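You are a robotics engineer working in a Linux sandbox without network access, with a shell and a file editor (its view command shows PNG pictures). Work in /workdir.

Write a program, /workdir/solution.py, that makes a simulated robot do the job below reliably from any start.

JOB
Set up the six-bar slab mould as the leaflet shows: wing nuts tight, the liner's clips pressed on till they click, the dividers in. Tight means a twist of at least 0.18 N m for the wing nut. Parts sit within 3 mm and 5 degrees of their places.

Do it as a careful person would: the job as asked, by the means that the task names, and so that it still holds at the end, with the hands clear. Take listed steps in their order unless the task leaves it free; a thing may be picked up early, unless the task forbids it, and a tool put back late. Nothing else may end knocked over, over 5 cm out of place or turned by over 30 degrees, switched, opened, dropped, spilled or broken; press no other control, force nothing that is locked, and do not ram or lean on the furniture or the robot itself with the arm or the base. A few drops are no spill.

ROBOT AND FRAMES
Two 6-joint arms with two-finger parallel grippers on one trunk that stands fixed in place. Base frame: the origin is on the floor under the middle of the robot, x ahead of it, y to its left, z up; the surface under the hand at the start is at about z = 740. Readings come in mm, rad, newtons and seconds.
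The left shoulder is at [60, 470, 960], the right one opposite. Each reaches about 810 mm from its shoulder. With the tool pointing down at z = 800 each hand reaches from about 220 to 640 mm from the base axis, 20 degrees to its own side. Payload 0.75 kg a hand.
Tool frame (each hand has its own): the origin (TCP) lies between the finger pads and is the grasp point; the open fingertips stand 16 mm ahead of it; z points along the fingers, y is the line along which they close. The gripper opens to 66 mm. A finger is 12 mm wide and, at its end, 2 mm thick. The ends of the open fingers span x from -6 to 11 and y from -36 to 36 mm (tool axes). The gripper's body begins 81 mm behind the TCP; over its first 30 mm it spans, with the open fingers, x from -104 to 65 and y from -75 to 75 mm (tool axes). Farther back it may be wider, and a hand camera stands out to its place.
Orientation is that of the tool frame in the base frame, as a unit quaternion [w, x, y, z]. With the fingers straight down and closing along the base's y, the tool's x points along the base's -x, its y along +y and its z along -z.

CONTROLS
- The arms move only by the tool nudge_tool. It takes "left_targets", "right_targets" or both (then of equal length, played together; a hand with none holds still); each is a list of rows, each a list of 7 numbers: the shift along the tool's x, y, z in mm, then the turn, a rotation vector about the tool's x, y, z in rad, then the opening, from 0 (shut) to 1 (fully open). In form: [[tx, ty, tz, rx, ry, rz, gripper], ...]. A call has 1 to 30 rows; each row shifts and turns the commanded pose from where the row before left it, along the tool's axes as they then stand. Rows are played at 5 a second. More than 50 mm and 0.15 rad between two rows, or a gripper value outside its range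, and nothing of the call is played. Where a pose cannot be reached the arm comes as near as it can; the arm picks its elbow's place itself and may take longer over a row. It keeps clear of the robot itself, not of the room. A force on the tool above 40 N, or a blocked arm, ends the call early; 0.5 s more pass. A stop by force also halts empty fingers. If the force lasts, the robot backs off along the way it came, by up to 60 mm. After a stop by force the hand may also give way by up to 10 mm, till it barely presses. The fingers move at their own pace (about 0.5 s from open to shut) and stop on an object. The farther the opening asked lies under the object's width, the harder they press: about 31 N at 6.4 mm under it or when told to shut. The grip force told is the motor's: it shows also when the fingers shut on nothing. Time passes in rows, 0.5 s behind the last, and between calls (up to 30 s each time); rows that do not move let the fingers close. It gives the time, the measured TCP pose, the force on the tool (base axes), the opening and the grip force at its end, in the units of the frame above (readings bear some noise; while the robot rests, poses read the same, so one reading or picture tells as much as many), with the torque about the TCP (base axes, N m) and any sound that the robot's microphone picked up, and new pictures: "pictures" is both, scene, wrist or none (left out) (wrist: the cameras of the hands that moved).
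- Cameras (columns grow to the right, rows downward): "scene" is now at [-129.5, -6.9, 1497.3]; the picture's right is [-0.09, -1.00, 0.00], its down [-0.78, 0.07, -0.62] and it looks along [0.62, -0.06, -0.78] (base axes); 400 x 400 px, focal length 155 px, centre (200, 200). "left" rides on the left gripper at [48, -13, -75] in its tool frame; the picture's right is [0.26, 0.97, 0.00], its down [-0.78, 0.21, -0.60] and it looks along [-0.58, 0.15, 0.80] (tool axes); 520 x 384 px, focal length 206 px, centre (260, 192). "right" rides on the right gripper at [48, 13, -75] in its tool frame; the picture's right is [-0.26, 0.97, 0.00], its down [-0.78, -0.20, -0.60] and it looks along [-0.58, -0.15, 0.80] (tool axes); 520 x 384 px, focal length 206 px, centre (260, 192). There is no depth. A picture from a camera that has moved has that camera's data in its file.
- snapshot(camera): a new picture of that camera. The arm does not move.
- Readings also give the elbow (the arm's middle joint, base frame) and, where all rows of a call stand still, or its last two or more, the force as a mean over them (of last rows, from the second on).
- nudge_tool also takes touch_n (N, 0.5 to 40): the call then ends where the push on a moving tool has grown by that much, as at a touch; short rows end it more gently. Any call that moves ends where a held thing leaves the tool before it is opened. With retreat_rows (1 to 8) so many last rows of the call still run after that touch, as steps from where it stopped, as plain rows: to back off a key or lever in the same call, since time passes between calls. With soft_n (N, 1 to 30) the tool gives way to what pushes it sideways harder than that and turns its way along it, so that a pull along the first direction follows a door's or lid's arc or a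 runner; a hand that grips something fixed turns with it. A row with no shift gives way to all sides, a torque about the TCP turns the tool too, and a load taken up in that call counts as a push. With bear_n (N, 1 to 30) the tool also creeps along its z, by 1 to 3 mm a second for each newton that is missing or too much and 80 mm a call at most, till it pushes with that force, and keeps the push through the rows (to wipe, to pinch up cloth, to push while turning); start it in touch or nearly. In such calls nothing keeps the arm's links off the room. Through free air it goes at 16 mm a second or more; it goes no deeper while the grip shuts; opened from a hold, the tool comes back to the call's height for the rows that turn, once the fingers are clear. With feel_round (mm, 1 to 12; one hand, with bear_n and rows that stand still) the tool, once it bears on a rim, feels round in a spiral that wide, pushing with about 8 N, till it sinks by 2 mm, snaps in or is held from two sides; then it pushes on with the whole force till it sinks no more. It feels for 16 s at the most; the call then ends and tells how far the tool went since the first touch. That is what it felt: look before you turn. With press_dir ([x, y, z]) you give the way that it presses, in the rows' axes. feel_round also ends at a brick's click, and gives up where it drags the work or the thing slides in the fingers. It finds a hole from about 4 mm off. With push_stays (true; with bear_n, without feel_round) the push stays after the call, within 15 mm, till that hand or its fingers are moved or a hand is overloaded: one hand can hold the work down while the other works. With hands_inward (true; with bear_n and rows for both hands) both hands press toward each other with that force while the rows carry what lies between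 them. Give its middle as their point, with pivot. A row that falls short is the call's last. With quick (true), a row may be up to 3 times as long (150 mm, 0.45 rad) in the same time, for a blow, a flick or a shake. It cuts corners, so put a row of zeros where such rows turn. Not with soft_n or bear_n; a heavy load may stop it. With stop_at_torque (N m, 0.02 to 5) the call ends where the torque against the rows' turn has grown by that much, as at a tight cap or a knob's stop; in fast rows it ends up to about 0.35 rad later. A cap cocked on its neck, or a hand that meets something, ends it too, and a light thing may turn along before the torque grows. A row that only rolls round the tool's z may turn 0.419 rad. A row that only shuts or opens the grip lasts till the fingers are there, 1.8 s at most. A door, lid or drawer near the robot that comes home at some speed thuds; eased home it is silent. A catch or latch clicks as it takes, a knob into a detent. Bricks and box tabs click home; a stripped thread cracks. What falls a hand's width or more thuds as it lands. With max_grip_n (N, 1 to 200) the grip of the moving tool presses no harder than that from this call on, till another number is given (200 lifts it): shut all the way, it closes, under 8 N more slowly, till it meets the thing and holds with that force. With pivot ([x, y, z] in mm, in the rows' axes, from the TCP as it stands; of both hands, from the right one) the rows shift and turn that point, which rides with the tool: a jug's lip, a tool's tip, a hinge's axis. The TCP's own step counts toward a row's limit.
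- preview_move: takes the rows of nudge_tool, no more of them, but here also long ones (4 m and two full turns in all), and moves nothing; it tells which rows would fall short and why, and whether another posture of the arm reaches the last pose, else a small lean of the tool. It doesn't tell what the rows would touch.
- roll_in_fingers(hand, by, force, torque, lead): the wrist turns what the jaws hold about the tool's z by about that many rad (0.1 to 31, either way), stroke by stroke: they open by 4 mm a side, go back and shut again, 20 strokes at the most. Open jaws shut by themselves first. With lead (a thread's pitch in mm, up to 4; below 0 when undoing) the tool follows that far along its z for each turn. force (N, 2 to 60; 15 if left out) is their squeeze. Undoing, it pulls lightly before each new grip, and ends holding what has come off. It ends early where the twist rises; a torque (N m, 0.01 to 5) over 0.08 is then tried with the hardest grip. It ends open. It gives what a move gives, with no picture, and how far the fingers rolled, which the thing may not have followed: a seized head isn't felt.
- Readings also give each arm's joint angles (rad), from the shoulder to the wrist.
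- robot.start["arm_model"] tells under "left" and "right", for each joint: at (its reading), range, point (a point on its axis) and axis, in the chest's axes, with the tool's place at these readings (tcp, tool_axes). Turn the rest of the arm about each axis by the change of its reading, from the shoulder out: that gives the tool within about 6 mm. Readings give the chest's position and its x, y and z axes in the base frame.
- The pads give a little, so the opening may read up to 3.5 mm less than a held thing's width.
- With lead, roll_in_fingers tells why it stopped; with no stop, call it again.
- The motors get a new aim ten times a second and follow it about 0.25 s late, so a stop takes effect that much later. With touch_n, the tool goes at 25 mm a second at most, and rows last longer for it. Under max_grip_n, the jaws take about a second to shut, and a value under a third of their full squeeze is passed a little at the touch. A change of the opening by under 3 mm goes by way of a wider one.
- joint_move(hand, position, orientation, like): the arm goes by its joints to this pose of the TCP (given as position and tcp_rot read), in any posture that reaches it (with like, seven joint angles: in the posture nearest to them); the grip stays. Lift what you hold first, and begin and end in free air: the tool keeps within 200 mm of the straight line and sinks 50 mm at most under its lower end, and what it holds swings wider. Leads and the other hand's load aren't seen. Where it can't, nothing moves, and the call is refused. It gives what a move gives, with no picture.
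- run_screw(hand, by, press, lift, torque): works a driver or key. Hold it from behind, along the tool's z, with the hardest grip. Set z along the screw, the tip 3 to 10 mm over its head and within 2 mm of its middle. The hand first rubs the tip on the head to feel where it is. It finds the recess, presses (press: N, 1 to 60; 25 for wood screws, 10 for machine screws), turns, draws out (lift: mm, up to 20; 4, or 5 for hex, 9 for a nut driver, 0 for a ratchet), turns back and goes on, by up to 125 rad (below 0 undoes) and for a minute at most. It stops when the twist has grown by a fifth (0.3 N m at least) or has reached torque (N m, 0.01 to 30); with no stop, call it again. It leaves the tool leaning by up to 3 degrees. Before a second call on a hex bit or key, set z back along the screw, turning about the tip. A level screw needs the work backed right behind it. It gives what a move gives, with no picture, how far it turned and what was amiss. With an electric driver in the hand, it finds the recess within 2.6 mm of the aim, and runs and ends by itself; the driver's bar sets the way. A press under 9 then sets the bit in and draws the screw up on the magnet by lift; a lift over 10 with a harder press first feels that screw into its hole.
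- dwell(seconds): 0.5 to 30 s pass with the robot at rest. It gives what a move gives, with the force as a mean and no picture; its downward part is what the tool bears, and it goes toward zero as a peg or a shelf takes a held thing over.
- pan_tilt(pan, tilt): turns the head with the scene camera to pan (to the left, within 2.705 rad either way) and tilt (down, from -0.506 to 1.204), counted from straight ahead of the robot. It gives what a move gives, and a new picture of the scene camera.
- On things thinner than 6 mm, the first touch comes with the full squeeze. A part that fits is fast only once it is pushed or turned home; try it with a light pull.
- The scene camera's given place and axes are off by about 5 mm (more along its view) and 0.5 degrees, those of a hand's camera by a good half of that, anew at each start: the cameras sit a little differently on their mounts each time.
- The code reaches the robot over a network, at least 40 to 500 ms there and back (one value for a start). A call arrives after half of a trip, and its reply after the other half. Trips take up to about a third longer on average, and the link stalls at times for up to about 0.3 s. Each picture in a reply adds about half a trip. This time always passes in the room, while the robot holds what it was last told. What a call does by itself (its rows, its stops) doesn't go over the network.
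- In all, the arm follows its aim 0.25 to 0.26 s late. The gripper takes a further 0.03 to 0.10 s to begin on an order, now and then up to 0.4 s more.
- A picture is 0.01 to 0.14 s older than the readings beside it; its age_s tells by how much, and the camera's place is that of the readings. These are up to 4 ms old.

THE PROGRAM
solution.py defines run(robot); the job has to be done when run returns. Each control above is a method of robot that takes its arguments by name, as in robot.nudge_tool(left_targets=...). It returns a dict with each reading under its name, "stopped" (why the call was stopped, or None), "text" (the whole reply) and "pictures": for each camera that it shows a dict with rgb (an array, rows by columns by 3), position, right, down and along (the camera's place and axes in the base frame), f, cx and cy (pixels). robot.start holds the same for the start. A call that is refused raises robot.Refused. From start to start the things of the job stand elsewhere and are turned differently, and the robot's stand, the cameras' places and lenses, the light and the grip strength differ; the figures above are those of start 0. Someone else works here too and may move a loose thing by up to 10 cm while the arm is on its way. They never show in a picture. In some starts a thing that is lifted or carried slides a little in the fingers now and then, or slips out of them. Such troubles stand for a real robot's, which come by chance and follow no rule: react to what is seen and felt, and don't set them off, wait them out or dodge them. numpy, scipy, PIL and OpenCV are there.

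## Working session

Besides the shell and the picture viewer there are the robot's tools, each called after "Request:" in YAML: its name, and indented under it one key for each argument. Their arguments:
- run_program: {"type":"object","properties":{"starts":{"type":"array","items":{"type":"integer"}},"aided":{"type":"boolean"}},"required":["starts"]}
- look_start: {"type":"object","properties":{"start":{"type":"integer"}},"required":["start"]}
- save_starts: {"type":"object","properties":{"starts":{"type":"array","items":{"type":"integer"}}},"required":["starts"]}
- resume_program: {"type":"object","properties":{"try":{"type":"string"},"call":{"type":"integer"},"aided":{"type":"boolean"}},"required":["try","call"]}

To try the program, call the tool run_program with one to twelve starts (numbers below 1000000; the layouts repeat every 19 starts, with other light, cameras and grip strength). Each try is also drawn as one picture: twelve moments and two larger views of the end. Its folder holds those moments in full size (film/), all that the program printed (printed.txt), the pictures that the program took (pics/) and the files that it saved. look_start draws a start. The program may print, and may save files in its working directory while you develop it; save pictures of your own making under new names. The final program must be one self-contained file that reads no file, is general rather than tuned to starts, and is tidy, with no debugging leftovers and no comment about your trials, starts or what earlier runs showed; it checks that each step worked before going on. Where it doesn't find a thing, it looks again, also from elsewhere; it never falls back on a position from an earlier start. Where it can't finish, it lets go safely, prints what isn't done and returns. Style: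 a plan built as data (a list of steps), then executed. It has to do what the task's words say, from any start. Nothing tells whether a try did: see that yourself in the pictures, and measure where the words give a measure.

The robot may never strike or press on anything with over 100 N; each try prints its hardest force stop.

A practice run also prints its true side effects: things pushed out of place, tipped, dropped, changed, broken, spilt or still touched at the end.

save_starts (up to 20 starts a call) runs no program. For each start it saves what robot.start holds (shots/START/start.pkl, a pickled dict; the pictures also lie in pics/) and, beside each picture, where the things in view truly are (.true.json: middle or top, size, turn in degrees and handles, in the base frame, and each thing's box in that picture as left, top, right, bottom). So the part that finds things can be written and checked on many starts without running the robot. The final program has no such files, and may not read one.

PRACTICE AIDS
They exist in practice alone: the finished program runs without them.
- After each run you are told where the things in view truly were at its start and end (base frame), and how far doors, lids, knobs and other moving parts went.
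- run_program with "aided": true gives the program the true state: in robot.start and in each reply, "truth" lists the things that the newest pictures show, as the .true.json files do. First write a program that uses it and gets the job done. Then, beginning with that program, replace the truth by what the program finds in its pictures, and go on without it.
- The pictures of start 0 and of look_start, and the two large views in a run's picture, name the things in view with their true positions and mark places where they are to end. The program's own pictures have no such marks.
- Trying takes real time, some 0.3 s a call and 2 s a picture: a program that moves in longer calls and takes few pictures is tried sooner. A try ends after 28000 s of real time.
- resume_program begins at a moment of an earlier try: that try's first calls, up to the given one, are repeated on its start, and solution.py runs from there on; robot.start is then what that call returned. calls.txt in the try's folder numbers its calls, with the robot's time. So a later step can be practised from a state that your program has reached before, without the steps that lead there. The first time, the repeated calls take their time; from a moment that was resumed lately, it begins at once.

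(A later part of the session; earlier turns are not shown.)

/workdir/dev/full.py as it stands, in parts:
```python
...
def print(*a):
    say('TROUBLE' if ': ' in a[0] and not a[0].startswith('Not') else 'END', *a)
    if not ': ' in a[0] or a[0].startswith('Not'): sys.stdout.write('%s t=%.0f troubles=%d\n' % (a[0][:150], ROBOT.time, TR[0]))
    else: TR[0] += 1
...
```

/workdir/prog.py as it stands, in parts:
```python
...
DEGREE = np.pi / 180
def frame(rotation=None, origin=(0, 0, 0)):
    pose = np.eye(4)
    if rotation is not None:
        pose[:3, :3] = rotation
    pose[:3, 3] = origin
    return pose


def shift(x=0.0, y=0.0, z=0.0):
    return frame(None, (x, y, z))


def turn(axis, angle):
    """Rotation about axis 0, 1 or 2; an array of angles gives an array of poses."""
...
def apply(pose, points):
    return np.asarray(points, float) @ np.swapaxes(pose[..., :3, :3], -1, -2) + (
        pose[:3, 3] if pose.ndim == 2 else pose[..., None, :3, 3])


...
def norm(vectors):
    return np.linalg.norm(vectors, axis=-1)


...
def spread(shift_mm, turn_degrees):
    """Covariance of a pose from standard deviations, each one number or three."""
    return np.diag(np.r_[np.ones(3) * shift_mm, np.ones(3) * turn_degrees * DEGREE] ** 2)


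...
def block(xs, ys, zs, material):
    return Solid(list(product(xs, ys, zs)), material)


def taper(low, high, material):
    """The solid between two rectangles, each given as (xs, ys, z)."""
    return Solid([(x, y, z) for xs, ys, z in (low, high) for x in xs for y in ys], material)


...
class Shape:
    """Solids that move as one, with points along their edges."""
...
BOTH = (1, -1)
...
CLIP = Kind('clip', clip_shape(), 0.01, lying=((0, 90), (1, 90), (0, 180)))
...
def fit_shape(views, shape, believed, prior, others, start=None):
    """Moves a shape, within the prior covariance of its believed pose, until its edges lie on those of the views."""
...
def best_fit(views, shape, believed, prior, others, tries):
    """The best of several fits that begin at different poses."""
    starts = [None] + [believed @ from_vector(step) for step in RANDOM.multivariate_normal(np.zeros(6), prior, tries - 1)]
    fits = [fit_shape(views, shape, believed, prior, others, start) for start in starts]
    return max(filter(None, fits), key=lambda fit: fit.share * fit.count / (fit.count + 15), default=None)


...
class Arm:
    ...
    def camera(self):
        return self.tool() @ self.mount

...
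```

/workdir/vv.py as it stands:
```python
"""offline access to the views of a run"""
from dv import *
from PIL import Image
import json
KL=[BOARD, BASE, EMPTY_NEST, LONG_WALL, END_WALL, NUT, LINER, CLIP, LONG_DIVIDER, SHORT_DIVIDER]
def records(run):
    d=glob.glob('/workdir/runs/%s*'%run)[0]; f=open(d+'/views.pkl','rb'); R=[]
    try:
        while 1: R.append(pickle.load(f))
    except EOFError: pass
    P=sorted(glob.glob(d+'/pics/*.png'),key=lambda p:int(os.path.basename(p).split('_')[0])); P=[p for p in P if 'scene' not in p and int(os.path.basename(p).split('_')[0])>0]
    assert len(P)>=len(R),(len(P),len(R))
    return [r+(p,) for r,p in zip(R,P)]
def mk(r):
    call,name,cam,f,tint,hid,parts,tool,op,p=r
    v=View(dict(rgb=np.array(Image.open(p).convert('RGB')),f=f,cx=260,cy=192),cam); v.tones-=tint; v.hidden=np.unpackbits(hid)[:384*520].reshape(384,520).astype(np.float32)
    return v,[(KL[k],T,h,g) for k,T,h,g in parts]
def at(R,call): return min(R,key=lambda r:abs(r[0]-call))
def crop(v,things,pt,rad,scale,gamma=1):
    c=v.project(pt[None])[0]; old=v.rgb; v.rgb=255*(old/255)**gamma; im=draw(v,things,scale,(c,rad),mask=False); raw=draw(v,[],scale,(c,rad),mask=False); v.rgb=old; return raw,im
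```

```bash
cd /workdir; tail -12 runs/038_start15/log.txt | cut -c1-200; grep -v 'found\|stroke.*False\|wring\|^      play' runs/038_start9/log.txt | sed -n '/STEP start the near left/,$p' | cut -c1-190 | head -150
```

```text
    move = self.bring(step)
  File "solution.py", line 1844, in bring
    ways = [(Planner(self.world, part, self.shunned).way(self.seat_of(step)), part) for part in parts]
             ~~~~~~~~~~~~~~~~~~~~~~~~~~~~~~~~~~~~~~~~~~~^^^^^^^^^^^^^^^^^^^^
  File "solution.py", line 1627, in way
    ways.append(self.by_air(takes, self.relays(placings)))
                ~~~~~~~~~~~^^^^^^^^^^^^^^^^^^^^^^^^^^^^^^
  File "solution.py", line 1577, in by_air
    total = costs[0][:, None] + costs[1] + 3 * (1 - np.abs(poses[:, 2, 2]))
            ~~~~~~~~~~~~~~~~~~^~~~~~~~~~
ValueError: operands could not be broadcast together with shapes (12,1,360) (0,) 

STEP start the near left wing nut [142 334s cpu 59]
  [144 347s] inspect (89.94037734099865, array([-43., 354.,   9.]), np.float64(-45.0), np.float64(1.0)) (array([-43., 354.,   9.]), -45.0, 0)
  [148 358s] took wing nut left w 12.6 11.5 True lean 0.3 [-1.3 0.3 0.1]
  [149 360s] approach left early 0.0 lean 0.1 cost 0.0
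  [153 369s] align [-0.7 1. -0.8] [0.7 1.1 0.8] 0
  [156 375s] pull 2.5 92.1
STEP tighten the near left wing nut [160 380s cpu 71]
  [160 380s] fork left 0.0
  [161 382s] nut 92.5 142 [-0.8 0.3 7.8] -59.8 (array([-35., 128.,  91.]), -60.0, 0)
TROUBLE tighten the near left wing nut: the fingers do not get round the wing nut
STEP tighten the near left wing nut [183 451s cpu 72]
  [183 451s] fork left 0.0
  [184 454s] nut 89.7 149 [-1. 0.3 4.4] 60.6 (array([-35., 128.,  87.]), -119.0, 0)
   !! 193 nudge_tool stopped in row 17 (left hand): the torque grew by the amount asked; the commanded pose is now the measured one
  [193 488s] stroke 0.0 -34.6 True -61.0 [-0.5 0.8 -1.3] [-1.1 2.9 -2.5]
  [198 496s] nut 87.2 151 [0.6 0.7 0.7] -52.4 (array([-34., 129.,  86.]), -56.0, 0)
STEP start the near right wing nut [198 496s cpu 73]
  [200 505s] inspect (88.74811030476982, array([103., 479.,  -0.]), np.float64(-124.0), np.float64(1.0)) (array([103., 479.,   0.]), 57.0, 0)
  [204 517s] took wing nut left w 12.6 11.5 True lean 40.2 [0.9 0.8 0.9]
  [205 518s] approach left early 0.0 lean 40.2 cost 0.2
TROUBLE start the near right wing nut: the wing nut slipped out of the fingers
STEP start the near right wing nut [210 534s cpu 81]
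  [212 545s] inspect (95.723293633801, array([-83., 147.,   8.]), np.float64(-90.0), np.float64(0.0)) (array([-83., 147.,   9.]), 90.0, 0)
  [216 559s] took wing nut left w 12.6 11.7 True lean 42.1 [ 1.4 -1.3 0.9]
  [217 561s] approach left early 0.0 lean 40.7 cost 0.3
  [221 572s] align [-0.3 -0.7 1.3] [0.3 0.7 1.4] 0
  [224 578s] pull 0.2 91.3
STEP tighten the near right wing nut [228 583s cpu 92]
  [228 583s] fork right 0.0
  [230 591s] nut 89.2 160 [-1. 0.3 6.9] -61.3 (array([ -35., -127.,   91.]), 119.0, 0)
   !! 257 nudge_tool stopped in row 8 (right hand): the torque grew by the amount asked; the commanded pose is now the measured one
  [257 686s] stroke 0.0 4.3 True -29.6 [-0.4 0.6 0.6] [ 1.2 2.1 -1.2]
  [263 697s] nut 82.9 129 [ 0.3 -1. 0.9] -78.1 (array([ -34., -128.,   86.]), 102.0, 0)
STEP start the far left wing nut [263 697s cpu 94]
  [265 707s] inspect (89.16290114412556, array([135., 482.,  -2.]), np.float64(94.0), np.float64(92.0)) (array([135., 481.,  -3.]), 97.0, 90)
  [269 718s] took wing nut left w 16.5 9.8 False lean 7.1 [0.7 0.3 0.8]
TROUBLE start the far left wing nut: the fingers missed the wing nut
STEP start the far left wing nut [271 721s cpu 100]
  [273 729s] inspect (85.03854772849539, array([143., 482.,  -3.]), np.float64(144.0), np.float64(90.0)) (array([142., 482.,  -3.]), 144.0, 90)
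  [277 741s] took wing nut left w 16.5 9.9 False lean 16.4 [-3.1 1. 0.9]
TROUBLE start the far left wing nut: the fingers missed the wing nut
STEP start the far left wing nut [279 744s cpu 107]
  [281 753s] jump left wing nut 61.1 126 71.9 134 [ 1.7 -1.28 -1.11 0.03 -0.01 -0.01]
  [281 753s] inspect (80.79289864923102, array([144., 488.,  -3.]), np.float64(152.0), np.float64(90.0)) (array([143., 487.,  -3.]), 152.0, 90)
  [285 764s] took wing nut left w 34 11.2 False lean 19.5 [-0.3 0.1 1.2]
TROUBLE start the far left wing nut: the fingers missed the wing nut
STEP start the far left wing nut [287 766s cpu 114]
  [289 774s] inspect (80.84401337587478, array([158., 488.,  -3.]), np.float64(152.0), np.float64(117.0)) (array([158., 488.,  -3.]), 152.0, 118)
  [293 786s] took wing nut left w 35 33.4 False lean 12.7 [ 0.1 -0.5 0. ]
  [301 808s] inspect (89.09032102474042, array([-128.,  175.,    6.]), np.float64(-29.0), np.float64(117.0)) (array([-128.,  175.,    6.]), -28.0, 118)
  [305 818s] took wing nut left w 34 0.0 False lean 48.4 [0.7 1.7 1.2]
TROUBLE start the far left wing nut: the fingers missed the wing nut
STEP start the far left wing nut [309 823s cpu 127]
GIVEN UP start the far left wing nut
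STEP tighten the far left wing nut [311 830s cpu 127]
  [311 830s] fork left 14.0
  [312 834s] nut None None None None (array([-34., 128.,  86.]), -56.0, 0)
  [314 840s] jump left wing nut 34.1 47 91.4 105 [ -9.78 -6.5 -13.16 -0.01 -0.1 0.03]
  [314 840s] nut 88.9 318 [0.1 0.2 0.2] 124.7 (array([-34., 128.,  86.]), -56.0, 0)
   !! 317 nudge_tool stopped in row 7 (left hand): the torque grew by the amount asked; the commanded pose is now the measured one
  [317 848s] stroke 0.6 7.0 True -70.2 [ 1.7 -1. -0.4] [-0.3 -1.3 -1.2]
  [324 860s] nut 85.6 131 [0.2 0.7 0.7] 100.1 (array([-34., 128.,  86.]), -80.0, 0)
STEP start the far right wing nut [324 860s cpu 129]
  [326 869s] inspect (91.45126520560979, array([-131.,  193.,    6.]), np.float64(-35.0), np.float64(118.0)) (array([-131.,  193.,    6.]), -35.0, 118)
  [330 881s] took wing nut left w 34 33.4 False lean 43.6 [ 0.9 0.5 -0.7]
  [338 903s] inspect (92.37569858246832, array([-101.,   -0.,    8.]), np.float64(87.0), np.float64(1.0)) (array([-101.,    0.,    9.]), 87.0, 0)
  [343 917s] took wing nut right w 12.6 11.8 True lean 20.5 [-0.1 -4.6 -0.4]
  [344 919s] approach right early 0.0 lean 19.4 cost 1.4
  [348 928s] align [-3. 1.3 -0.9] [3.1 1.5 1.1] 0
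  [351 934s] pull 2.3 93.9
STEP tighten the far right wing nut [355 939s cpu 141]
  [355 939s] fork right 20.0
  [356 941s] nut 86.2 130 [-0.3 -0.4 6.8] 10.6 (array([ 114., -127.,   92.]), 11.0, 0)
   !! 383 nudge_tool stopped in row 20 (right hand): the torque grew by the amount asked; the commanded pose is now the measured one
  [383 1042s] stroke 0.0 -2.2 True 95.1 [-0.6 -0. -0.3] [-1.4 -0.7 -1.5]
   !! 384 joint_move stopped (right hand): the held thing left the tool; the commanded pose is now the measured one
TROUBLE tighten the far right wing nut: the right arm was stopped: stopped (right hand): the held thing left the tool; the commanded pose is now the measured one
STEP tighten the far right wing nut [387 1047s cpu 142]
  [387 1047s] fork right 20.0
  [388 1050s] nut 88.9 141 [-1.1 -0.6 1.8] 163.7 (array([ 115., -127.,   86.]), -16.0, 0)
   !! 391 nudge_tool stopped in row 6 (right hand): the torque grew by the amount asked; the commanded pose is now the measured one
  [391 1056s] stroke 0.0 -0.9 True 106.0 [0.5 0.7 0.9] [-3. 0.3 -0.8]
   !! 397 nudge_tool stopped in row 3 (right hand): the held thing left the tool; the commanded pose is now the measured one
TROUBLE tighten the far right wing nut: the right arm was stopped: stopped in row 3 (right hand): the held thing left the tool; the commanded pose is now the measured one
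STEP tighten the far right wing nut [400 1069s cpu 143]
  [400 1069s] fork right 22.0
  [401 1072s] nut 85.4 143 [-1.1 -0.7 1.8] 152.6 (array([ 115., -127.,   86.]), -27.0, 0)
   !! 404 nudge_tool stopped in row 5 (right hand): the torque grew by the amount asked; the commanded pose is now the measured one
  [404 1079s] stroke 0.0 -3.3 True 107.1 [0. 0.1 0.8] [-2.2 -0.2 -1.6]
  [410 1089s] nut 82.6 118 [-1.2 0. 0.6] 149.8 (array([ 114., -128.,   86.]), -30.0, 0)
STEP put in the liner [410 1089s cpu 144]
  [414 1100s] took liner right w 4 3.6 True lean 30.0 [-0.7 0.5 0.3]
  [415 1102s] approach right early 20.0 lean 30.5 cost 0.9
  [419 1112s] align [-2. -1.6 -3.5] [2. 1.6 4.9] 0
  [421 1114s] depth [[-1.1 1.2 52. ] [-1.1 1.2 54.7]] 0
  [422 1117s] down [[-1.1 0.8 18.7] [-0.8 0.8 19.6]]
  [426 1121s] left at [[-1.2 -0.4 0.4] [ 0.1 -0.4 -0.1]] 0 (array([40.,  0., 45.]), -90.0, 0)
STEP press on the far right clip [426 1121s cpu 149]
  [428 1132s] inspect (60.798551291112744, array([-169., -114.,    3.]), np.float64(-88.0), np.float64(2.0)) (array([-168., -114.,    5.]), -177.0, 0)
  [430 1143s] inspect (84.6283318490641, array([-112.,  -63.,   14.]), np.float64(88.0), np.float64(1.0)) (array([-112.,  -63.,   14.]), -92.0, 0)
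  [434 1158s] took clip right w 32 30.8 True lean 38.6 [0.5 0.5 0.3]
  [435 1159s] approach right early 0.0 lean 38.2 cost 2.0
  [438 1167s] align [-0.2 -0.5 0.5] [0.2 0.5 0.5] 2
  [440 1170s] depth [[ 0.5 -0.8 12.7] [ 0.5 -0.8 12.7]] 3
  [441 1173s] press 0 [[ 0.9 -0.3 3.1] [ 0.9 -0.3 3.1]] 0 [2. 1.3 2. ] (array([111., -61.,  78.]), -90.0, 1)
   !! 442 nudge_tool heard: snap
  [442 1175s] press 12 [[ 0.6 -1.3 -0.2] [ 0.7 -1.3 -0.2]] 1 [ 2.5 -0.1 6.7] (array([111., -61.,  75.]), -90.0, 1)
  [446 1179s] left at [[ 0.1 -1.2 -0. ] [-0. -1.2 -0.2]] 0 (array([111., -62.,  75.]), -90.0, 0)
STEP press on the far left clip [446 1179s cpu 167]
  [448 1187s] inspect (66.57319497597088, array([-167.,   32.,   11.]), np.float64(-13.0), np.float64(19.0)) (array([-168.,   33.,   10.]), 167.0, 20)
  [450 1196s] inspect (73.49085511628002, array([-173.,  124.,    5.]), np.float64(100.0), np.float64(2.0)) (array([-173.,  125.,    5.]), -80.0, 0)
  [452 1207s] jump left clip 70.6 197 86.5 210 [-1.44 0.48 1.08 -0.04 -0.05 -0.04]
  [455 1213s] took clip left w 32 31.0 True lean 42.0 [ 0.4 4.2 -0.4]
  [456 1215s] approach left early 0.0 lean 41.0 cost 0.1
  [460 1227s] align [-0.9 0.6 -0.5] [1. 0.6 0.7] 0
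  [462 1229s] depth [[ 1. 0.9 12.1] [ 1.2 0.9 12.3]] 0
  [463 1232s] press 0 [[0.8 1.3 2.3] [1. 1.3 2.5]] 0 [1.5 0.4 2.4] (array([111.,  61.,  78.]), -91.0, 1)
  [464 1234s] press 12 [[0.7 1.1 2.1] [0.8 1.1 2.1]] 0 [0.7 3.3 6.5] (array([111.,  61.,  77.]), -91.0, 1)
  [465 1235s] press 24 [[1.3 1.2 1.5] [1.3 1.2 1.5]] 0 [-1.1 2.5 18. ] (array([111.,  61.,  77.]), -91.0, 1)
  [469 1239s] left at [[0.2 2.6 1.4] [0.3 2.6 1.7]] 0 (array([112.,  64.,  76.]), -91.0, 0)
   !! 472 nudge_tool heard: snap
  [475 1251s] left at [[-0.3 2.7 2.6] [-0.3 2.7 2.4]] 0 (array([112.,  63.,  75.]), -90.0, 0)
  [481 1260s] left at [[-0.8 2.7 2.7] [-0.6 2.7 2.5]] 0 (array([112.,  63.,  75.]), -90.0, 0)
  [487 1270s] left at [[-0.7 2.8 2.4] [-0.7 2.8 2.2]] 0 (array([111.,  63.,  75.]), -90.0, 0)
TROUBLE press on the far left clip: the clip does not go all the way down
STEP press on the far left clip [487 1270s cpu 181]
  [489 1274s] jump left clip 68.6 187 88.4 184 [-0.79 -2.29 -0.68 -0.03 0.04 -0.01]
  [491 1278s] took clip left w 32 30.8 True lean 30.2 [ 0.6 -1.7 0.8]
   !! 493 nudge_tool heard: pop
  [493 1282s] approach left early 0.0 lean 30.0 cost 0.2
  [496 1287s] align [-0.4 -0.9 0.3] [0.4 0.9 0.5] 0
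  [498 1290s] depth [[ 2. -1.5 19.6] [ 2.2 -1.5 19.3]] 0
  [500 1296s] depth [[ 1.5 -2.8 20.4] [ 1.7 -2.8 20.2]] 0
  [501 1300s] watcher True
  [507 1307s] align [-3.7 -2.5 -2.2] [3.8 2.6 2.3] 0
  [510 1310s] depth [[ 0.3 -2.7 13.1] [ 0.6 -2.7 13. ]] 0
  [511 1314s] press 0 [[-0.6 -1.3 1.7] [-0.6 -1.3 1.7]] 0 [-8.5 6.6 1.7] (array([110.,  60.,  75.]), -90.0, 1)
  [512 1315s] press 12 [[-0.7 -1.5 1.3] [-0.6 -1.5 1.1]] 0 [-0.9 0.9 7.2] (array([110.,  59.,  75.]), -90.0, 1)
  [513 1317s] press 24 [[-0.3 -1.5 0.9] [-0.5 -1.5 0.6]] 0 [-4.4 2.9 14.9] (array([110.,  59.,  75.]), -90.0, 0)
  [517 1321s] left at [[ 1.9 -1.8 0.9] [ 2. -1.8 0.8]] 0 (array([111.,  59.,  75.]), -90.0, 0)
  [523 1330s] left at [[-1.5 -1.2 2.1] [-1.4 -1.2 2.2]] 0 (array([110.,  59.,  75.]), -90.0, 0)
  [529 1340s] left at [[-1.6 -1.2 2.1] [-1.5 -1.2 2. ]] 0 (array([110.,  59.,  75.]), -90.0, 0)
  [535 1349s] jump left clip 74.4 105 85.5 126 [-1.27 1.51 0.7 0.07 0. 0. ]
  [535 1349s] left at [[-1.5 -1.2 -0.3] [-1.5 -1.2 -0.4]] 0 (array([110.,  59.,  75.]), -90.0, 0)
STEP press on the near right clip [535 1349s cpu 190]
  [539 1359s] took clip right w 32 27.4 True lean 11.6 [-0.2 0.6 0.8]
TROUBLE press on the near right clip: the fingers missed the clip
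STEP press on the near right clip [541 1362s cpu 192]
  [542 1364s] jump right clip 45.9 174 63.4 196 [-0.52 -3.04 0.42 0.02 0.02 0.05]
  [543 1369s] inspect (60.266538713163044, array([-169., -114.,    6.]), np.float64(3.0), np.float64(4.0)) (array([-167., -114.,    5.]), -177.0, 0)
```

View /workdir/runs/038_start9/film.png

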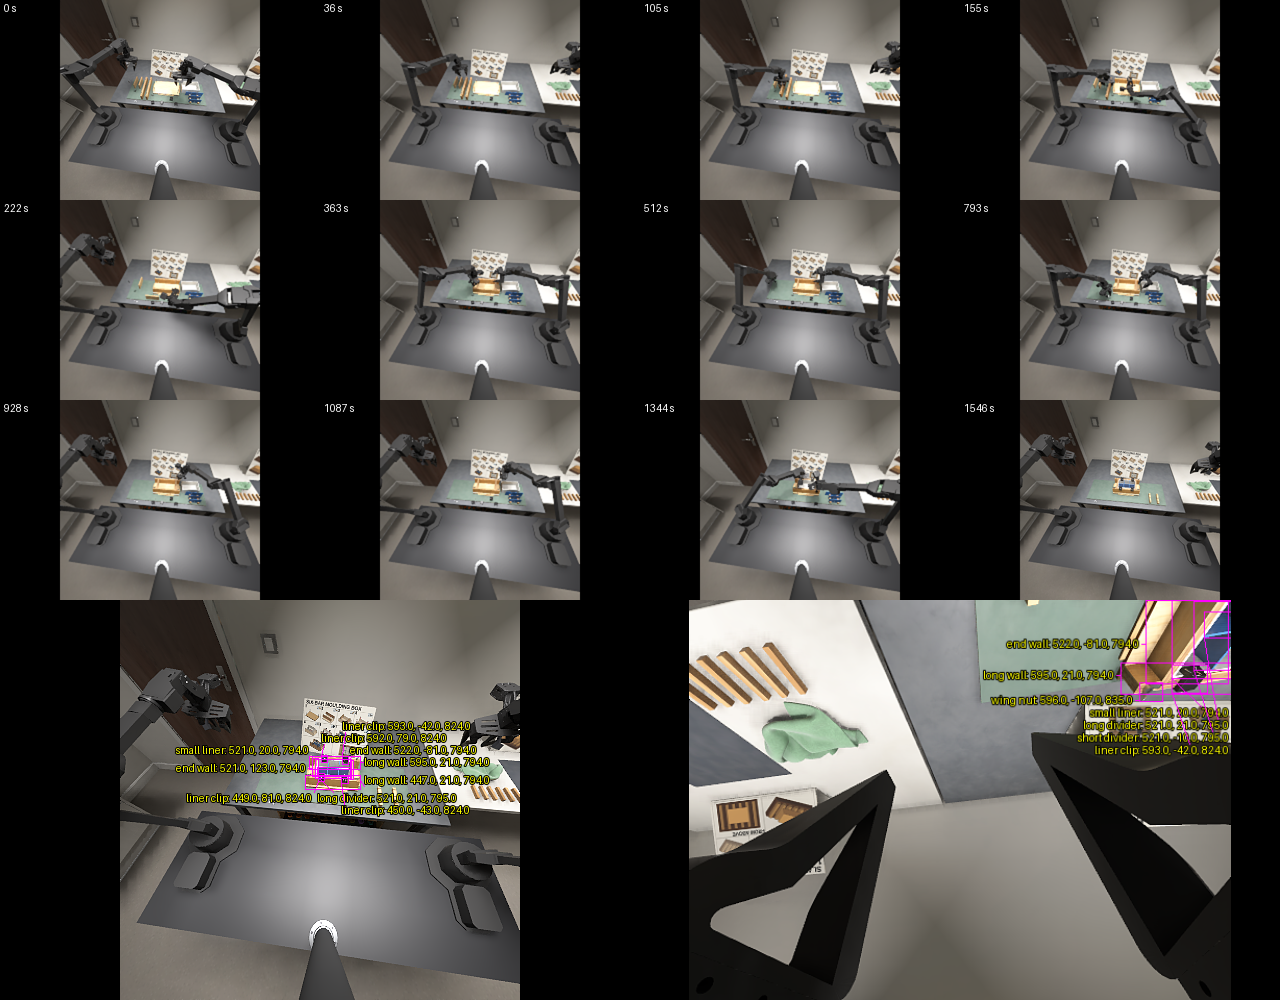

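```bash
cd /workdir; grep -v 'found\|stroke.*False\|wring\|^      play' runs/038_start9/log.txt | sed -n '/STEP press on the near right clip .541/,$p' | cut -c1-190 | tail -n +4; grep -v 'found\|^      play' runs/038_start15/log.txt | head -30 | cut -c1-170; grep 'wring' runs/038_start9/log.txt | awk '{printf "%s%s:%s ", $1,$4,$5}'
```

```text
  [547 1382s] took clip right w 32 30.9 True lean 19.7 [-0.4 -0.5 1.2]
  [548 1384s] approach right early 0.0 lean 17.6 cost 0.0
  [550 1390s] align [-0.6 -0.8 0.5] [0.6 0.8 0.5] 0
  [552 1392s] depth [[-0.6 -0.5 11.4] [-0.6 -0.5 11.3]] 0
  [553 1395s] press 0 [[-1.1 0.3 0.6] [-1.2 0.3 0.5]] 0 [0.6 0.9 1.5] (array([-31., -59.,  82.]), -90.0, 3)
  [554 1397s] press 12 [[-2.1 -1.4 -0.8] [-2. -1.4 -1.1]] 0 [-0.8 -0.4 1.1] (array([-32., -60.,  80.]), -90.0, 3)
   !! 555 nudge_tool heard: snap
  [555 1398s] press 24 [[-3.2 -2.8 -5.9] [-3.1 -2.8 -6.2]] 1 [1.3 0.2 5.7] (array([-33., -62.,  75.]), -90.0, 2)
  [559 1402s] left at [[-0.5 -2.1 2.1] [-0.6 -2.1 2.2]] 0 (array([-32., -62.,  75.]), -90.0, 0)
STEP press on the near left clip [559 1402s cpu 200]
  [561 1409s] jump left clip 62.8 187 76.9 214 [ 0. -0.12 0.24 -0.04 0. -0.01]
  [563 1413s] took clip left w 32 30.9 True lean 3.6 [ 3.3 0.5 -1.2]
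  [564 1415s] approach left early 0.0 lean 0.9 cost 0.0
  [569 1429s] align [-1.3 -0. -1.1] [1.3 0.1 1.2] 0
  [571 1431s] depth [[-1.6 0.5 9.2] [-1.5 0.5 9.1]] 0
  [572 1434s] press 0 [[-0.1 -0. 1.4] [-0.2 -0. 1.4]] 0 [-2.4 1.2 3.7] (array([-33.,  60.,  76.]), 90.0, 3)
   !! 573 nudge_tool heard: snap
  [573 1435s] press 12 [[ 0.3 0.8 0. ] [ 0.3 0.8 -0. ]] 1 [ 3.3 -1.9 11.8] (array([-33.,  61.,  75.]), 90.0, 1)
  [577 1439s] left at [[ 0.4 1.1 -0.3] [ 0.4 1.1 -0.4]] 0 (array([-33.,  61.,  75.]), 90.0, 0)
STEP put in the long divider [577 1439s cpu 205]
  [581 1450s] took long divider right w 3 1.8 True lean 45.1 [-1.6 1.6 0.1]
  [582 1452s] approach right early 0.0 lean 45.1 cost 0.4
  [584 1458s] align [-0.4 0.7 0.5] [0.6 0.8 0.7] 0
  [586 1461s] depth [[ 0.2 -0.2 54.6] [ 1.4 -0.2 56.5]] 0
  [588 1468s] depth [[-2.2 -0.3 51.7] [-1.4 -0.3 54. ]] 0
  [589 1471s] down [[-0. -0.5 1.5] [ 0.6 -0.5 1.8]]
  [593 1475s] left at [[-2. 0.1 -0.4] [-2.1 0.1 -1.9]] 0 (array([39.,  3., 46.]), -90.0, 0)
STEP put in the left short divider [593 1475s cpu 211]
  [597 1487s] took short divider right w 3 1.8 True lean 45.0 [0.7 1.2 0.6]
  [598 1488s] approach right early 15.0 lean 44.6 cost 4.0
  [601 1499s] align [-0.6 -0.2 2.1] [0.6 0.2 2.2] 0
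  [603 1502s] depth [[-1.4 -1.8 48.9] [-1.4 -1.7 49. ]] 0
  [604 1505s] down [[-0.3 -0.9 14.1] [-0.3 -0.7 14.6]]
  [608 1509s] left at [[-0. -0.6 0.9] [-0. -1.1 1. ]] 0 (array([39., 31., 46.]), 0.0, 0)
STEP put in the right short divider [608 1509s cpu 216]
  [612 1519s] took short divider right w 3 1.8 True lean 30.2 [-0.6 -1.3 0.5]
  [613 1520s] approach right early 0.0 lean 30.1 cost 0.3
  [615 1526s] align [-1. -0.9 1.7] [1. 1. 1.9] 0
  [617 1528s] depth [[-1.1 -1.6 53. ] [-1.1 -1.5 52.8]] 0
  [618 1532s] down [[0.4 0.2 2.6] [0.4 0.5 3.2]]
  [622 1536s] left at [[ 0.1 -0.5 0.6] [ 0.1 -0.7 0.6]] 0 (array([ 39., -30.,  46.]), 0.0, 0)
STEP check the mould [622 1536s cpu 220]
  [624 1541s] review base [0. 0. 0.3] 0 (array([40.,  1., 42.]), -90.0, 0)
  [624 1541s] review long wall [0.8 0.7 0.1] 0 (array([-35.,   1.,  45.]), -90.0, 0)
  [624 1541s] review long wall [0.8 0. 0.3] 0 (array([113.,   1.,  45.]), -90.0, 180)
  [624 1541s] review end wall [0.4 0.6 0.2] 0 (array([ 39., 103.,  45.]), 0.0, 0)
  [624 1541s] review end wall [0.2 1.3 0.3] 0 (array([  40., -101.,   45.]), -180.0, 0)
  [624 1541s] review liner [0.5 0.5 0.6] 0 (array([39.,  0., 45.]), -90.0, 0)
  [624 1541s] review long divider [0.5 0.8 0.2] 0 (array([39.,  1., 46.]), -90.0, 0)
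  [624 1541s] review short divider [0.7 0. 0. ] 0 (array([ 39., -30.,  46.]), 0.0, 0)
  [624 1541s] review short divider [0.9 0.7 0.1] 0 (array([38., 30., 46.]), -1.0, 0)
  [624 1541s] review clip [0.6 1.4 0.2] 0 (array([111., -62.,  75.]), -89.0, 0)
  [624 1541s] review clip [1. 1.8 0.1] 0 (array([-33.,  61.,  75.]), 90.0, 0)
  [624 1541s] review clip [0.6 2. 0.2] 2 (array([-32., -63.,  75.]), -90.0, 0)
  [624 1541s] review clip [0.5 1.9 0.3] 0 (array([110.,  59.,  75.]), -90.0, 0)
  [624 1541s] review wing nut [22.7 37. 0.6] 0 (array([-35., 128.,  86.]), -80.0, 0)
  [624 1541s] review wing nut [0.5 0.3 0.4] 0 (array([ -34., -128.,   86.]), 103.0, 0)
  [624 1541s] review wing nut [34.6 17.4 0.3] 0 (array([ -34., -128.,   86.]), 103.0, 0)
END The mould is set up.
STEP find the parts [0 0s cpu 0]
STEP put on the far long wall [24 70s cpu 18]
  [28 96s] took long wall left w 18 17.4 True lean 30.1 [ 1. -0.5 1.3]
  [29 98s] approach left early 0.0 lean 30.1 cost 0.2
  [31 108s] watcher True
  [33 110s] align [-0.4 -0. -0.1] [0.7 0.1 0.4] 0
  [36 113s] depth [[ 1.3 -0.8 66.7] [ 1. -0.8 66.7]] 0
   !! 37 nudge_tool stopped in row 10 (left hand): the held thing left the tool; the commanded pose is now the measured one
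TROUBLE put on the far long wall: the long wall slipped out of the fingers
STEP put on the far long wall [43 135s cpu 33]
  [44 144s] jump right long wall 52.6 248 73.5 256 [-3.26 6.42 6.53 -0.02 -0.02 -0. ]
  [45 146s] jump right long wall 57.3 249 78.2 236 [-7.43 2.53 -0.91 -0.02 0.05 -0. ]
  [46 147s] jump right long wall 44.5 257 74.4 251 [ 0.76 5.4 -1.43 0.03 -0.01 -0. ]
TROUBLE put on the far long wall: the fingers do not get round the long wall
STEP put on the far long wall [49 153s cpu 37]
Traceback (most recent call last):
  File "solution.py", line 2280, in run
    try: _run(robot)
         ~~~~^^^^^^^
  File "solution.py", line 2159, in run
    results[step] = step.action(fitter, step)
                    ~~~~~~~~~~~^^^^^^^^^^^^^^
  File "solution.py", line 2276, in g
    return f(fitter, step)
  File "solution.py", line 1983, in insert
    move = self.bring(step)
  File "solution.py", line 1844, in bring
    ways = [(Planner(self.world, part, self.shunned).way(self.seat_of(step)), part) for part in parts]
             ~~~~~~~~~~~~~~~~~~~~~~~~~~~~~~~~~~~~~~~~~~~^^^^^^^^^^^^^^^^^^^^
  File "solution.py", line 1627, in way
[195-69.6:-65.4 [259-19.6:-24.5 [260-43.6:-19.1 [319-9.6:-75.8 [320-36.3:-80.9 [321-52.7:-86.3 [393-14.3:111.4 [394-14.3:117.0 [395-29.0:122.5 [396-25.8:128.2 [406-15.0:112.4 [407-42.8:118.2 
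```

```bash
cd /workdir; sed -n '/STEP tighten the near left wing nut .160/,/STEP start the near right/p' runs/038_start9/log.txt | cut -c1-150 | head -24; sed -n '/STEP tighten the far right wing nut .355/,/TROUBLE/p' runs/038_start9/log.txt | cut -c1-150 | tail -8; grep -A3 'STEP start the near right wing nut .198' runs/038_start9/log.txt | tail -1; sed -n 205,207p runs/038_start9/calls.txt;  grep 'base\|liner' runs/036_start15/log.txt | head -8 | cut -c1-150
```

```text
STEP tighten the near left wing nut [160 380s cpu 71]
  [160 380s] fork left 0.0
  [161 382s] nut 92.5 142 [-0.8 0.3 7.8] -59.8 (array([-35., 128.,  91.]), -60.0, 0)
  [164 388s] stroke 6.0 -8.2 False -112.7 [-1. 1.6 -0.7] [-1.4 0.4 -1.6]
  [166 395s] stroke 5.5 -13.2 False -112.4 [-0.4 0.2 -0.1] [-1.7 0. -1.7]
  [168 403s] stroke 5.0 -8.4 False -112.9 [-0.2 -0.4 0.9] [-2.1 -0.5 -1.7]
  [170 409s] stroke 4.5 -7.2 False -112.1 [-0.5 -0.1 0.3] [-0.6 0.7 -1.9]
  [172 416s] stroke 4.0 -11.8 False -112.1 [-0.3 -0.4 -0.2] [-1.9 -0.7 -2.5]
  [174 423s] stroke 3.5 -6.8 False -112.4 [-0.2 0.6 0.4] [-1.7 0.1 -2.3]
  [176 430s] stroke 3.0 -9.1 False -112.6 [ 0.5 0.5 -0.3] [-1.6 -0.4 -2.7]
  [178 437s] stroke 2.5 -6.7 False -112.6 [ 0. 0.4 -1.6] [-1.7 -0.3 -3.2]
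  [180 444s] stroke 2.0 -12.5 False -112.6 [-0.8 -0.5 0.9] [-1.1 0. -1.6]
TROUBLE tighten the near left wing nut: the fingers do not get round the wing nut
STEP tighten the near left wing nut [183 451s cpu 72]
  [183 451s] fork left 0.0
  [184 454s] nut 89.7 149 [-1. 0.3 4.4] 60.6 (array([-35., 128.,  87.]), -119.0, 0)
  [187 461s] stroke 1.5 -8.6 False -112.4 [-0.6 0.5 -0.6] [-1.5 0.3 -2.1]
  [189 471s] stroke 1.0 -9.2 False -112.9 [-0.1 1.4 -0.1] [-0.6 -0.2 -2.4]
  [191 480s] stroke 0.5 -5.4 False -112.5 [-0.6 0.1 -0.1] [-1.4 0.2 -1.8]
   !! 193 nudge_tool stopped in row 17 (left hand): the torque grew by the amount asked; the commanded pose is now the measured one
  [193 488s] stroke 0.0 -34.6 True -61.0 [-0.5 0.8 -1.3] [-1.1 2.9 -2.5]
  [195 491s] wring -69.6 -65.4
  [198 496s] nut 87.2 151 [0.6 0.7 0.7] -52.4 (array([-34., 129.,  86.]), -56.0, 0)
STEP start the near right wing nut [198 496s cpu 73]
  [377 1014s] stroke 1.5 -6.0 False 112.6 [-0.1 0.4 -2. ] [ 0.1 0.6 -2. ]
  [379 1023s] stroke 1.0 -8.7 False 112.4 [ 0.7 -0.1 -1. ] [ 0.3 0.7 -3. ]
  [381 1032s] stroke 0.5 -10.4 False 112.3 [-1.1 0.1 -0.5] [-0.6 0.2 -1.9]
   !! 383 nudge_tool stopped in row 20 (right hand): the torque grew by the amount asked; the commanded pose is now the measured one
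  [383 1042s] stroke 0.0 -2.2 True 95.1 [-0.6 -0. -0.3] [-1.4 -0.7 -1.5]
   !! 384 joint_move stopped (right hand): the held thing left the tool; the commanded pose is now the measured one
      play 384 right 1 e [   0.   -0.   -0.   -2.    2. -104.] w 17.1 [0.57 0.97 0.74 0.06 1.11 1.76]
TROUBLE tighten the far right wing nut: the right arm was stopped: stopped (right hand): the held thing left the tool; the commanded pose is now the m
  [205 518s] approach left early 0.0 lean 40.2 cost 0.2
205 518.5 s nudge_tool
206 522.5 s nudge_tool
207 525.0 s nudge_tool
  [24 70s] found liner 77.6 [ 93. -387.5 30.5] 0.5
STEP put in the liner [106 260s cpu 66]
  [107 266s] jump right liner 74.4 199 95.7 198 [ 0.63 -2.12 1.99 -0.01 0. 0. ]
  [110 271s] took liner right w 4 3.5 True lean 30.0 [-1.3 -1. -0.7]
```

```bash
cd /workdir; export OMP_NUM_THREADS=1; cat > x3.py <<'E'
from vv import *
R=records('038_start9'); out=[]
for c,near in ((427,(-168,-114,5)),(428,(-168,-114,5)),(542,(-168,-114,5)),(543,(-168,-114,5)),(447,(-168,33,10)),(448,(-168,33,10))):
    v,P=mk(at(R,c)); th=[(k.shape,T) for k,T,_,_ in P]
    pt=np.array(near,float); d=norm(pt-v.camera[:3,3])
    rad=int(34*206/d); out.append([cv2.resize(i,(300,300)) for i in crop(v,th,pt,rad,150/rad,0.6)])
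cv2.imwrite('v/m.png',np.vstack([np.hstack(out[i]+out[i+1]) for i in (0,2,4)]))
E
python3 x3.py
```

```text
(no output)
```

View /workdir/v/m.png

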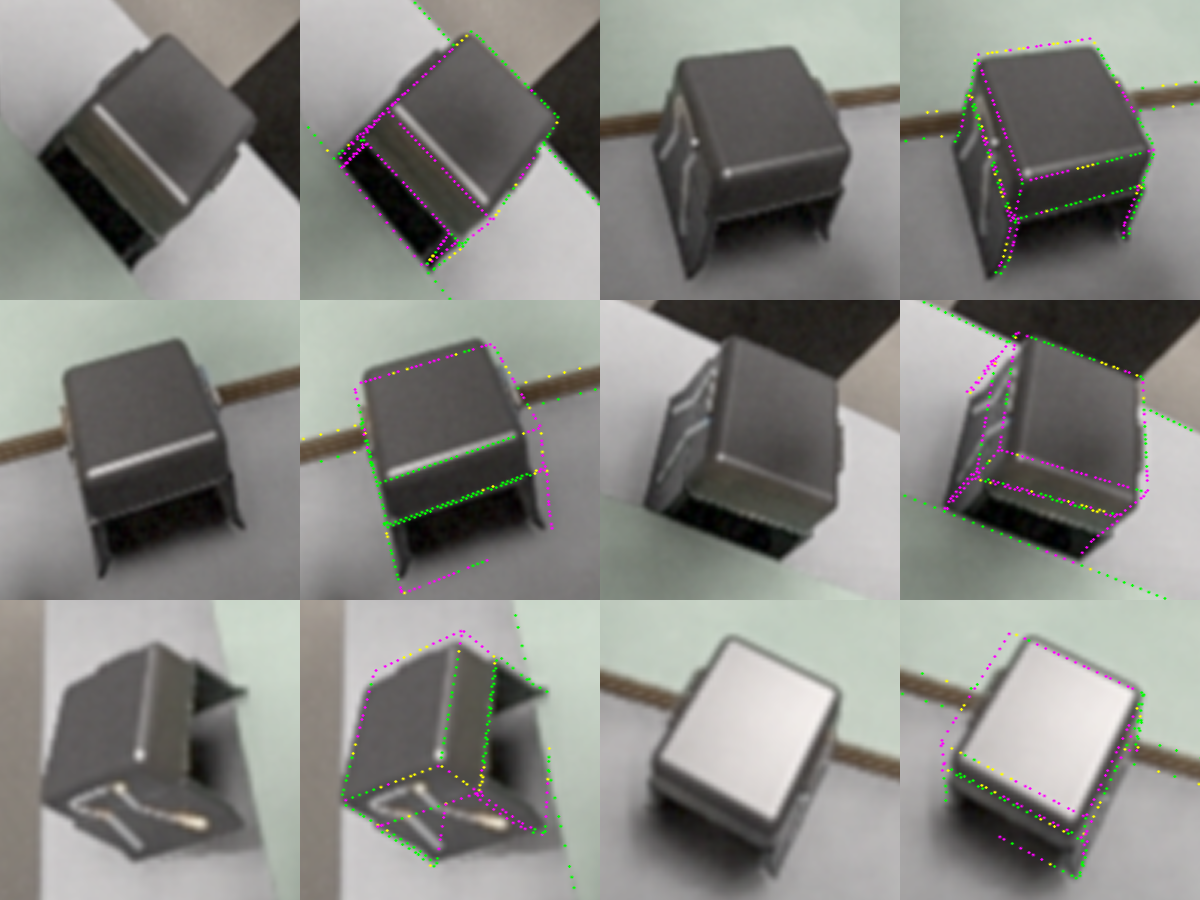

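```bash
cd /workdir; export OMP_NUM_THREADS=1; cat > x4.py <<'E'
from vv import *
def shape(p):
    L,W,top,bot,leg,flare,LL,knee,legtop=p
    solids = [block((-L, L), (-W, W), (bot, top), 'black')]
    for s in BOTH:
        l = ((-LL, LL), (s * (leg-1.4), s * leg), knee)
        solids += [taper(l, l[:2] + (legtop,), 'black'), taper(((-LL, LL), (s * (flare-1.4), s * flare), 0), l, 'black')]
    return Shape(solids)
cases=[]
R=records('038_start9'); R2=records('036_start15')
for RR,cs,c,yaw,tilt in ((R,(427,428),(-168,-114,5),-177,0),(R,(542,543),(-167,-114,5),-177,0),(R,(429,430),(-112,-63,14),-92,0),(R,(449,450),(-173,125,5),-80,0),(R,(447,448),(-168,33,10),167,20),(R2,(124,125),(-52,390,14),-104,0),(R2,(175,176),(64,-220,14),-21,0),(R,(446,),(111,-62,75),-90,0),(R,(559,),(-32,-62,75),-90,0),(R,(577,),(-33,61,75),90,0)):
    V=[mk(at(RR,x)) for x in cs]; th=[(k.shape,T) for k,T,_,_ in V[-1][1] if not(k is CLIP and norm(T[:2,3]-c[:2])<20)]; V=[v for v,_ in V]
    fits=[best_fit(V,CLIP.shape,frame(None,c)@turn(2,yaw*DEGREE)@turn(a,t*DEGREE)@shift(z=-14.5),spread(1.5,4),th,2) for a,t in ([(0,0)] if not tilt else [(0,tilt),(0,-tilt),(1,tilt),(1,-tilt)])]
    f=max(filter(None,fits),key=lambda f:f.share); cases.append([V,th,f.pose])
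def score(p,upd=False):
    S=shape(p); o=[]
    for c in cases:
        f=fit_shape(c[0],S,c[2],spread(.6,1),c[1]); o.append(f.share)
        if upd: c[2]=f.pose
    return np.array(o)
p=np.array([15.5,13.4,29,18,13.9,15.3,16,6,18.]); best=score(p,True); print(best,best.mean())
for step in (.8,.5,.3):
  for rep in range(2):
    for i in range(9):
        for s in (-1,1):
            q=p.copy(); q[i]+=s*step*(3 if i>6 else 1); sc=score(q)
            if sc.mean()>best.mean()+.002: p=q; best=score(p,True); break
  print(p,best,best.mean(),flush=True)
pickle.dump((p,[c[2] for c in cases]),open('/tmp/clipfit.pkl','wb'))
print([apply(c[2],(0,0,14.5)).round(1) for c in cases])
out=[]
for V,th,T in cases[:6]:
    for v in V:
        pt=apply(T,(0,0,14)); rad=int(32*206/norm(pt-v.camera[:3,3])); out.append(cv2.resize(crop(v,th+[(shape(p),T)],pt,rad,150/rad,0.6)[1],(300,300)))
cv2.imwrite('v/m.png',np.vstack([np.hstack(out[i:i+4]) for i in (0,4,8)]))
E
time python3 x4.py
```

```text
[0.58 0.61 0.84 0.73 0.64 0.7  0.79 0.65 0.8  0.87] 0.7223009410242346
[15.5 13.4 28.2 17.2 13.9 15.3 16.   6.  18. ] [0.58 0.6  0.84 0.73 0.71 0.7  0.81 0.65 0.79 0.9 ] 0.732480766630203
[15.  13.4 28.7 17.2 13.9 15.3 16.   6.  18. ] [0.56 0.6  0.87 0.76 0.75 0.75 0.8  0.62 0.84 0.86] 0.7412822325400837
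[15.  13.4 28.4 17.2 14.2 15.6 16.   6.  18. ] [0.6  0.65 0.87 0.76 0.79 0.77 0.79 0.61 0.84 0.85] 0.7532990163722216
[array([-168.1, -114.6,    4.5]), array([-167.7, -113.6,    5.8]), array([-112.3,  -62.9,   14.4]), array([-173.2,  124.3,    5.4]), array([-167.8,   32.9,   10.5]), array([-52.2, 390.6,  14. ]), array([  64.2, -220.6,   14.3]), array([110.9, -62. ,  75.1]), array([-32.4, -62.6,  79.7]), array([-33.6,  61.4,  76.7])]
real	0m18.317s
user	0m18.144s
sys	0m0.192s
```

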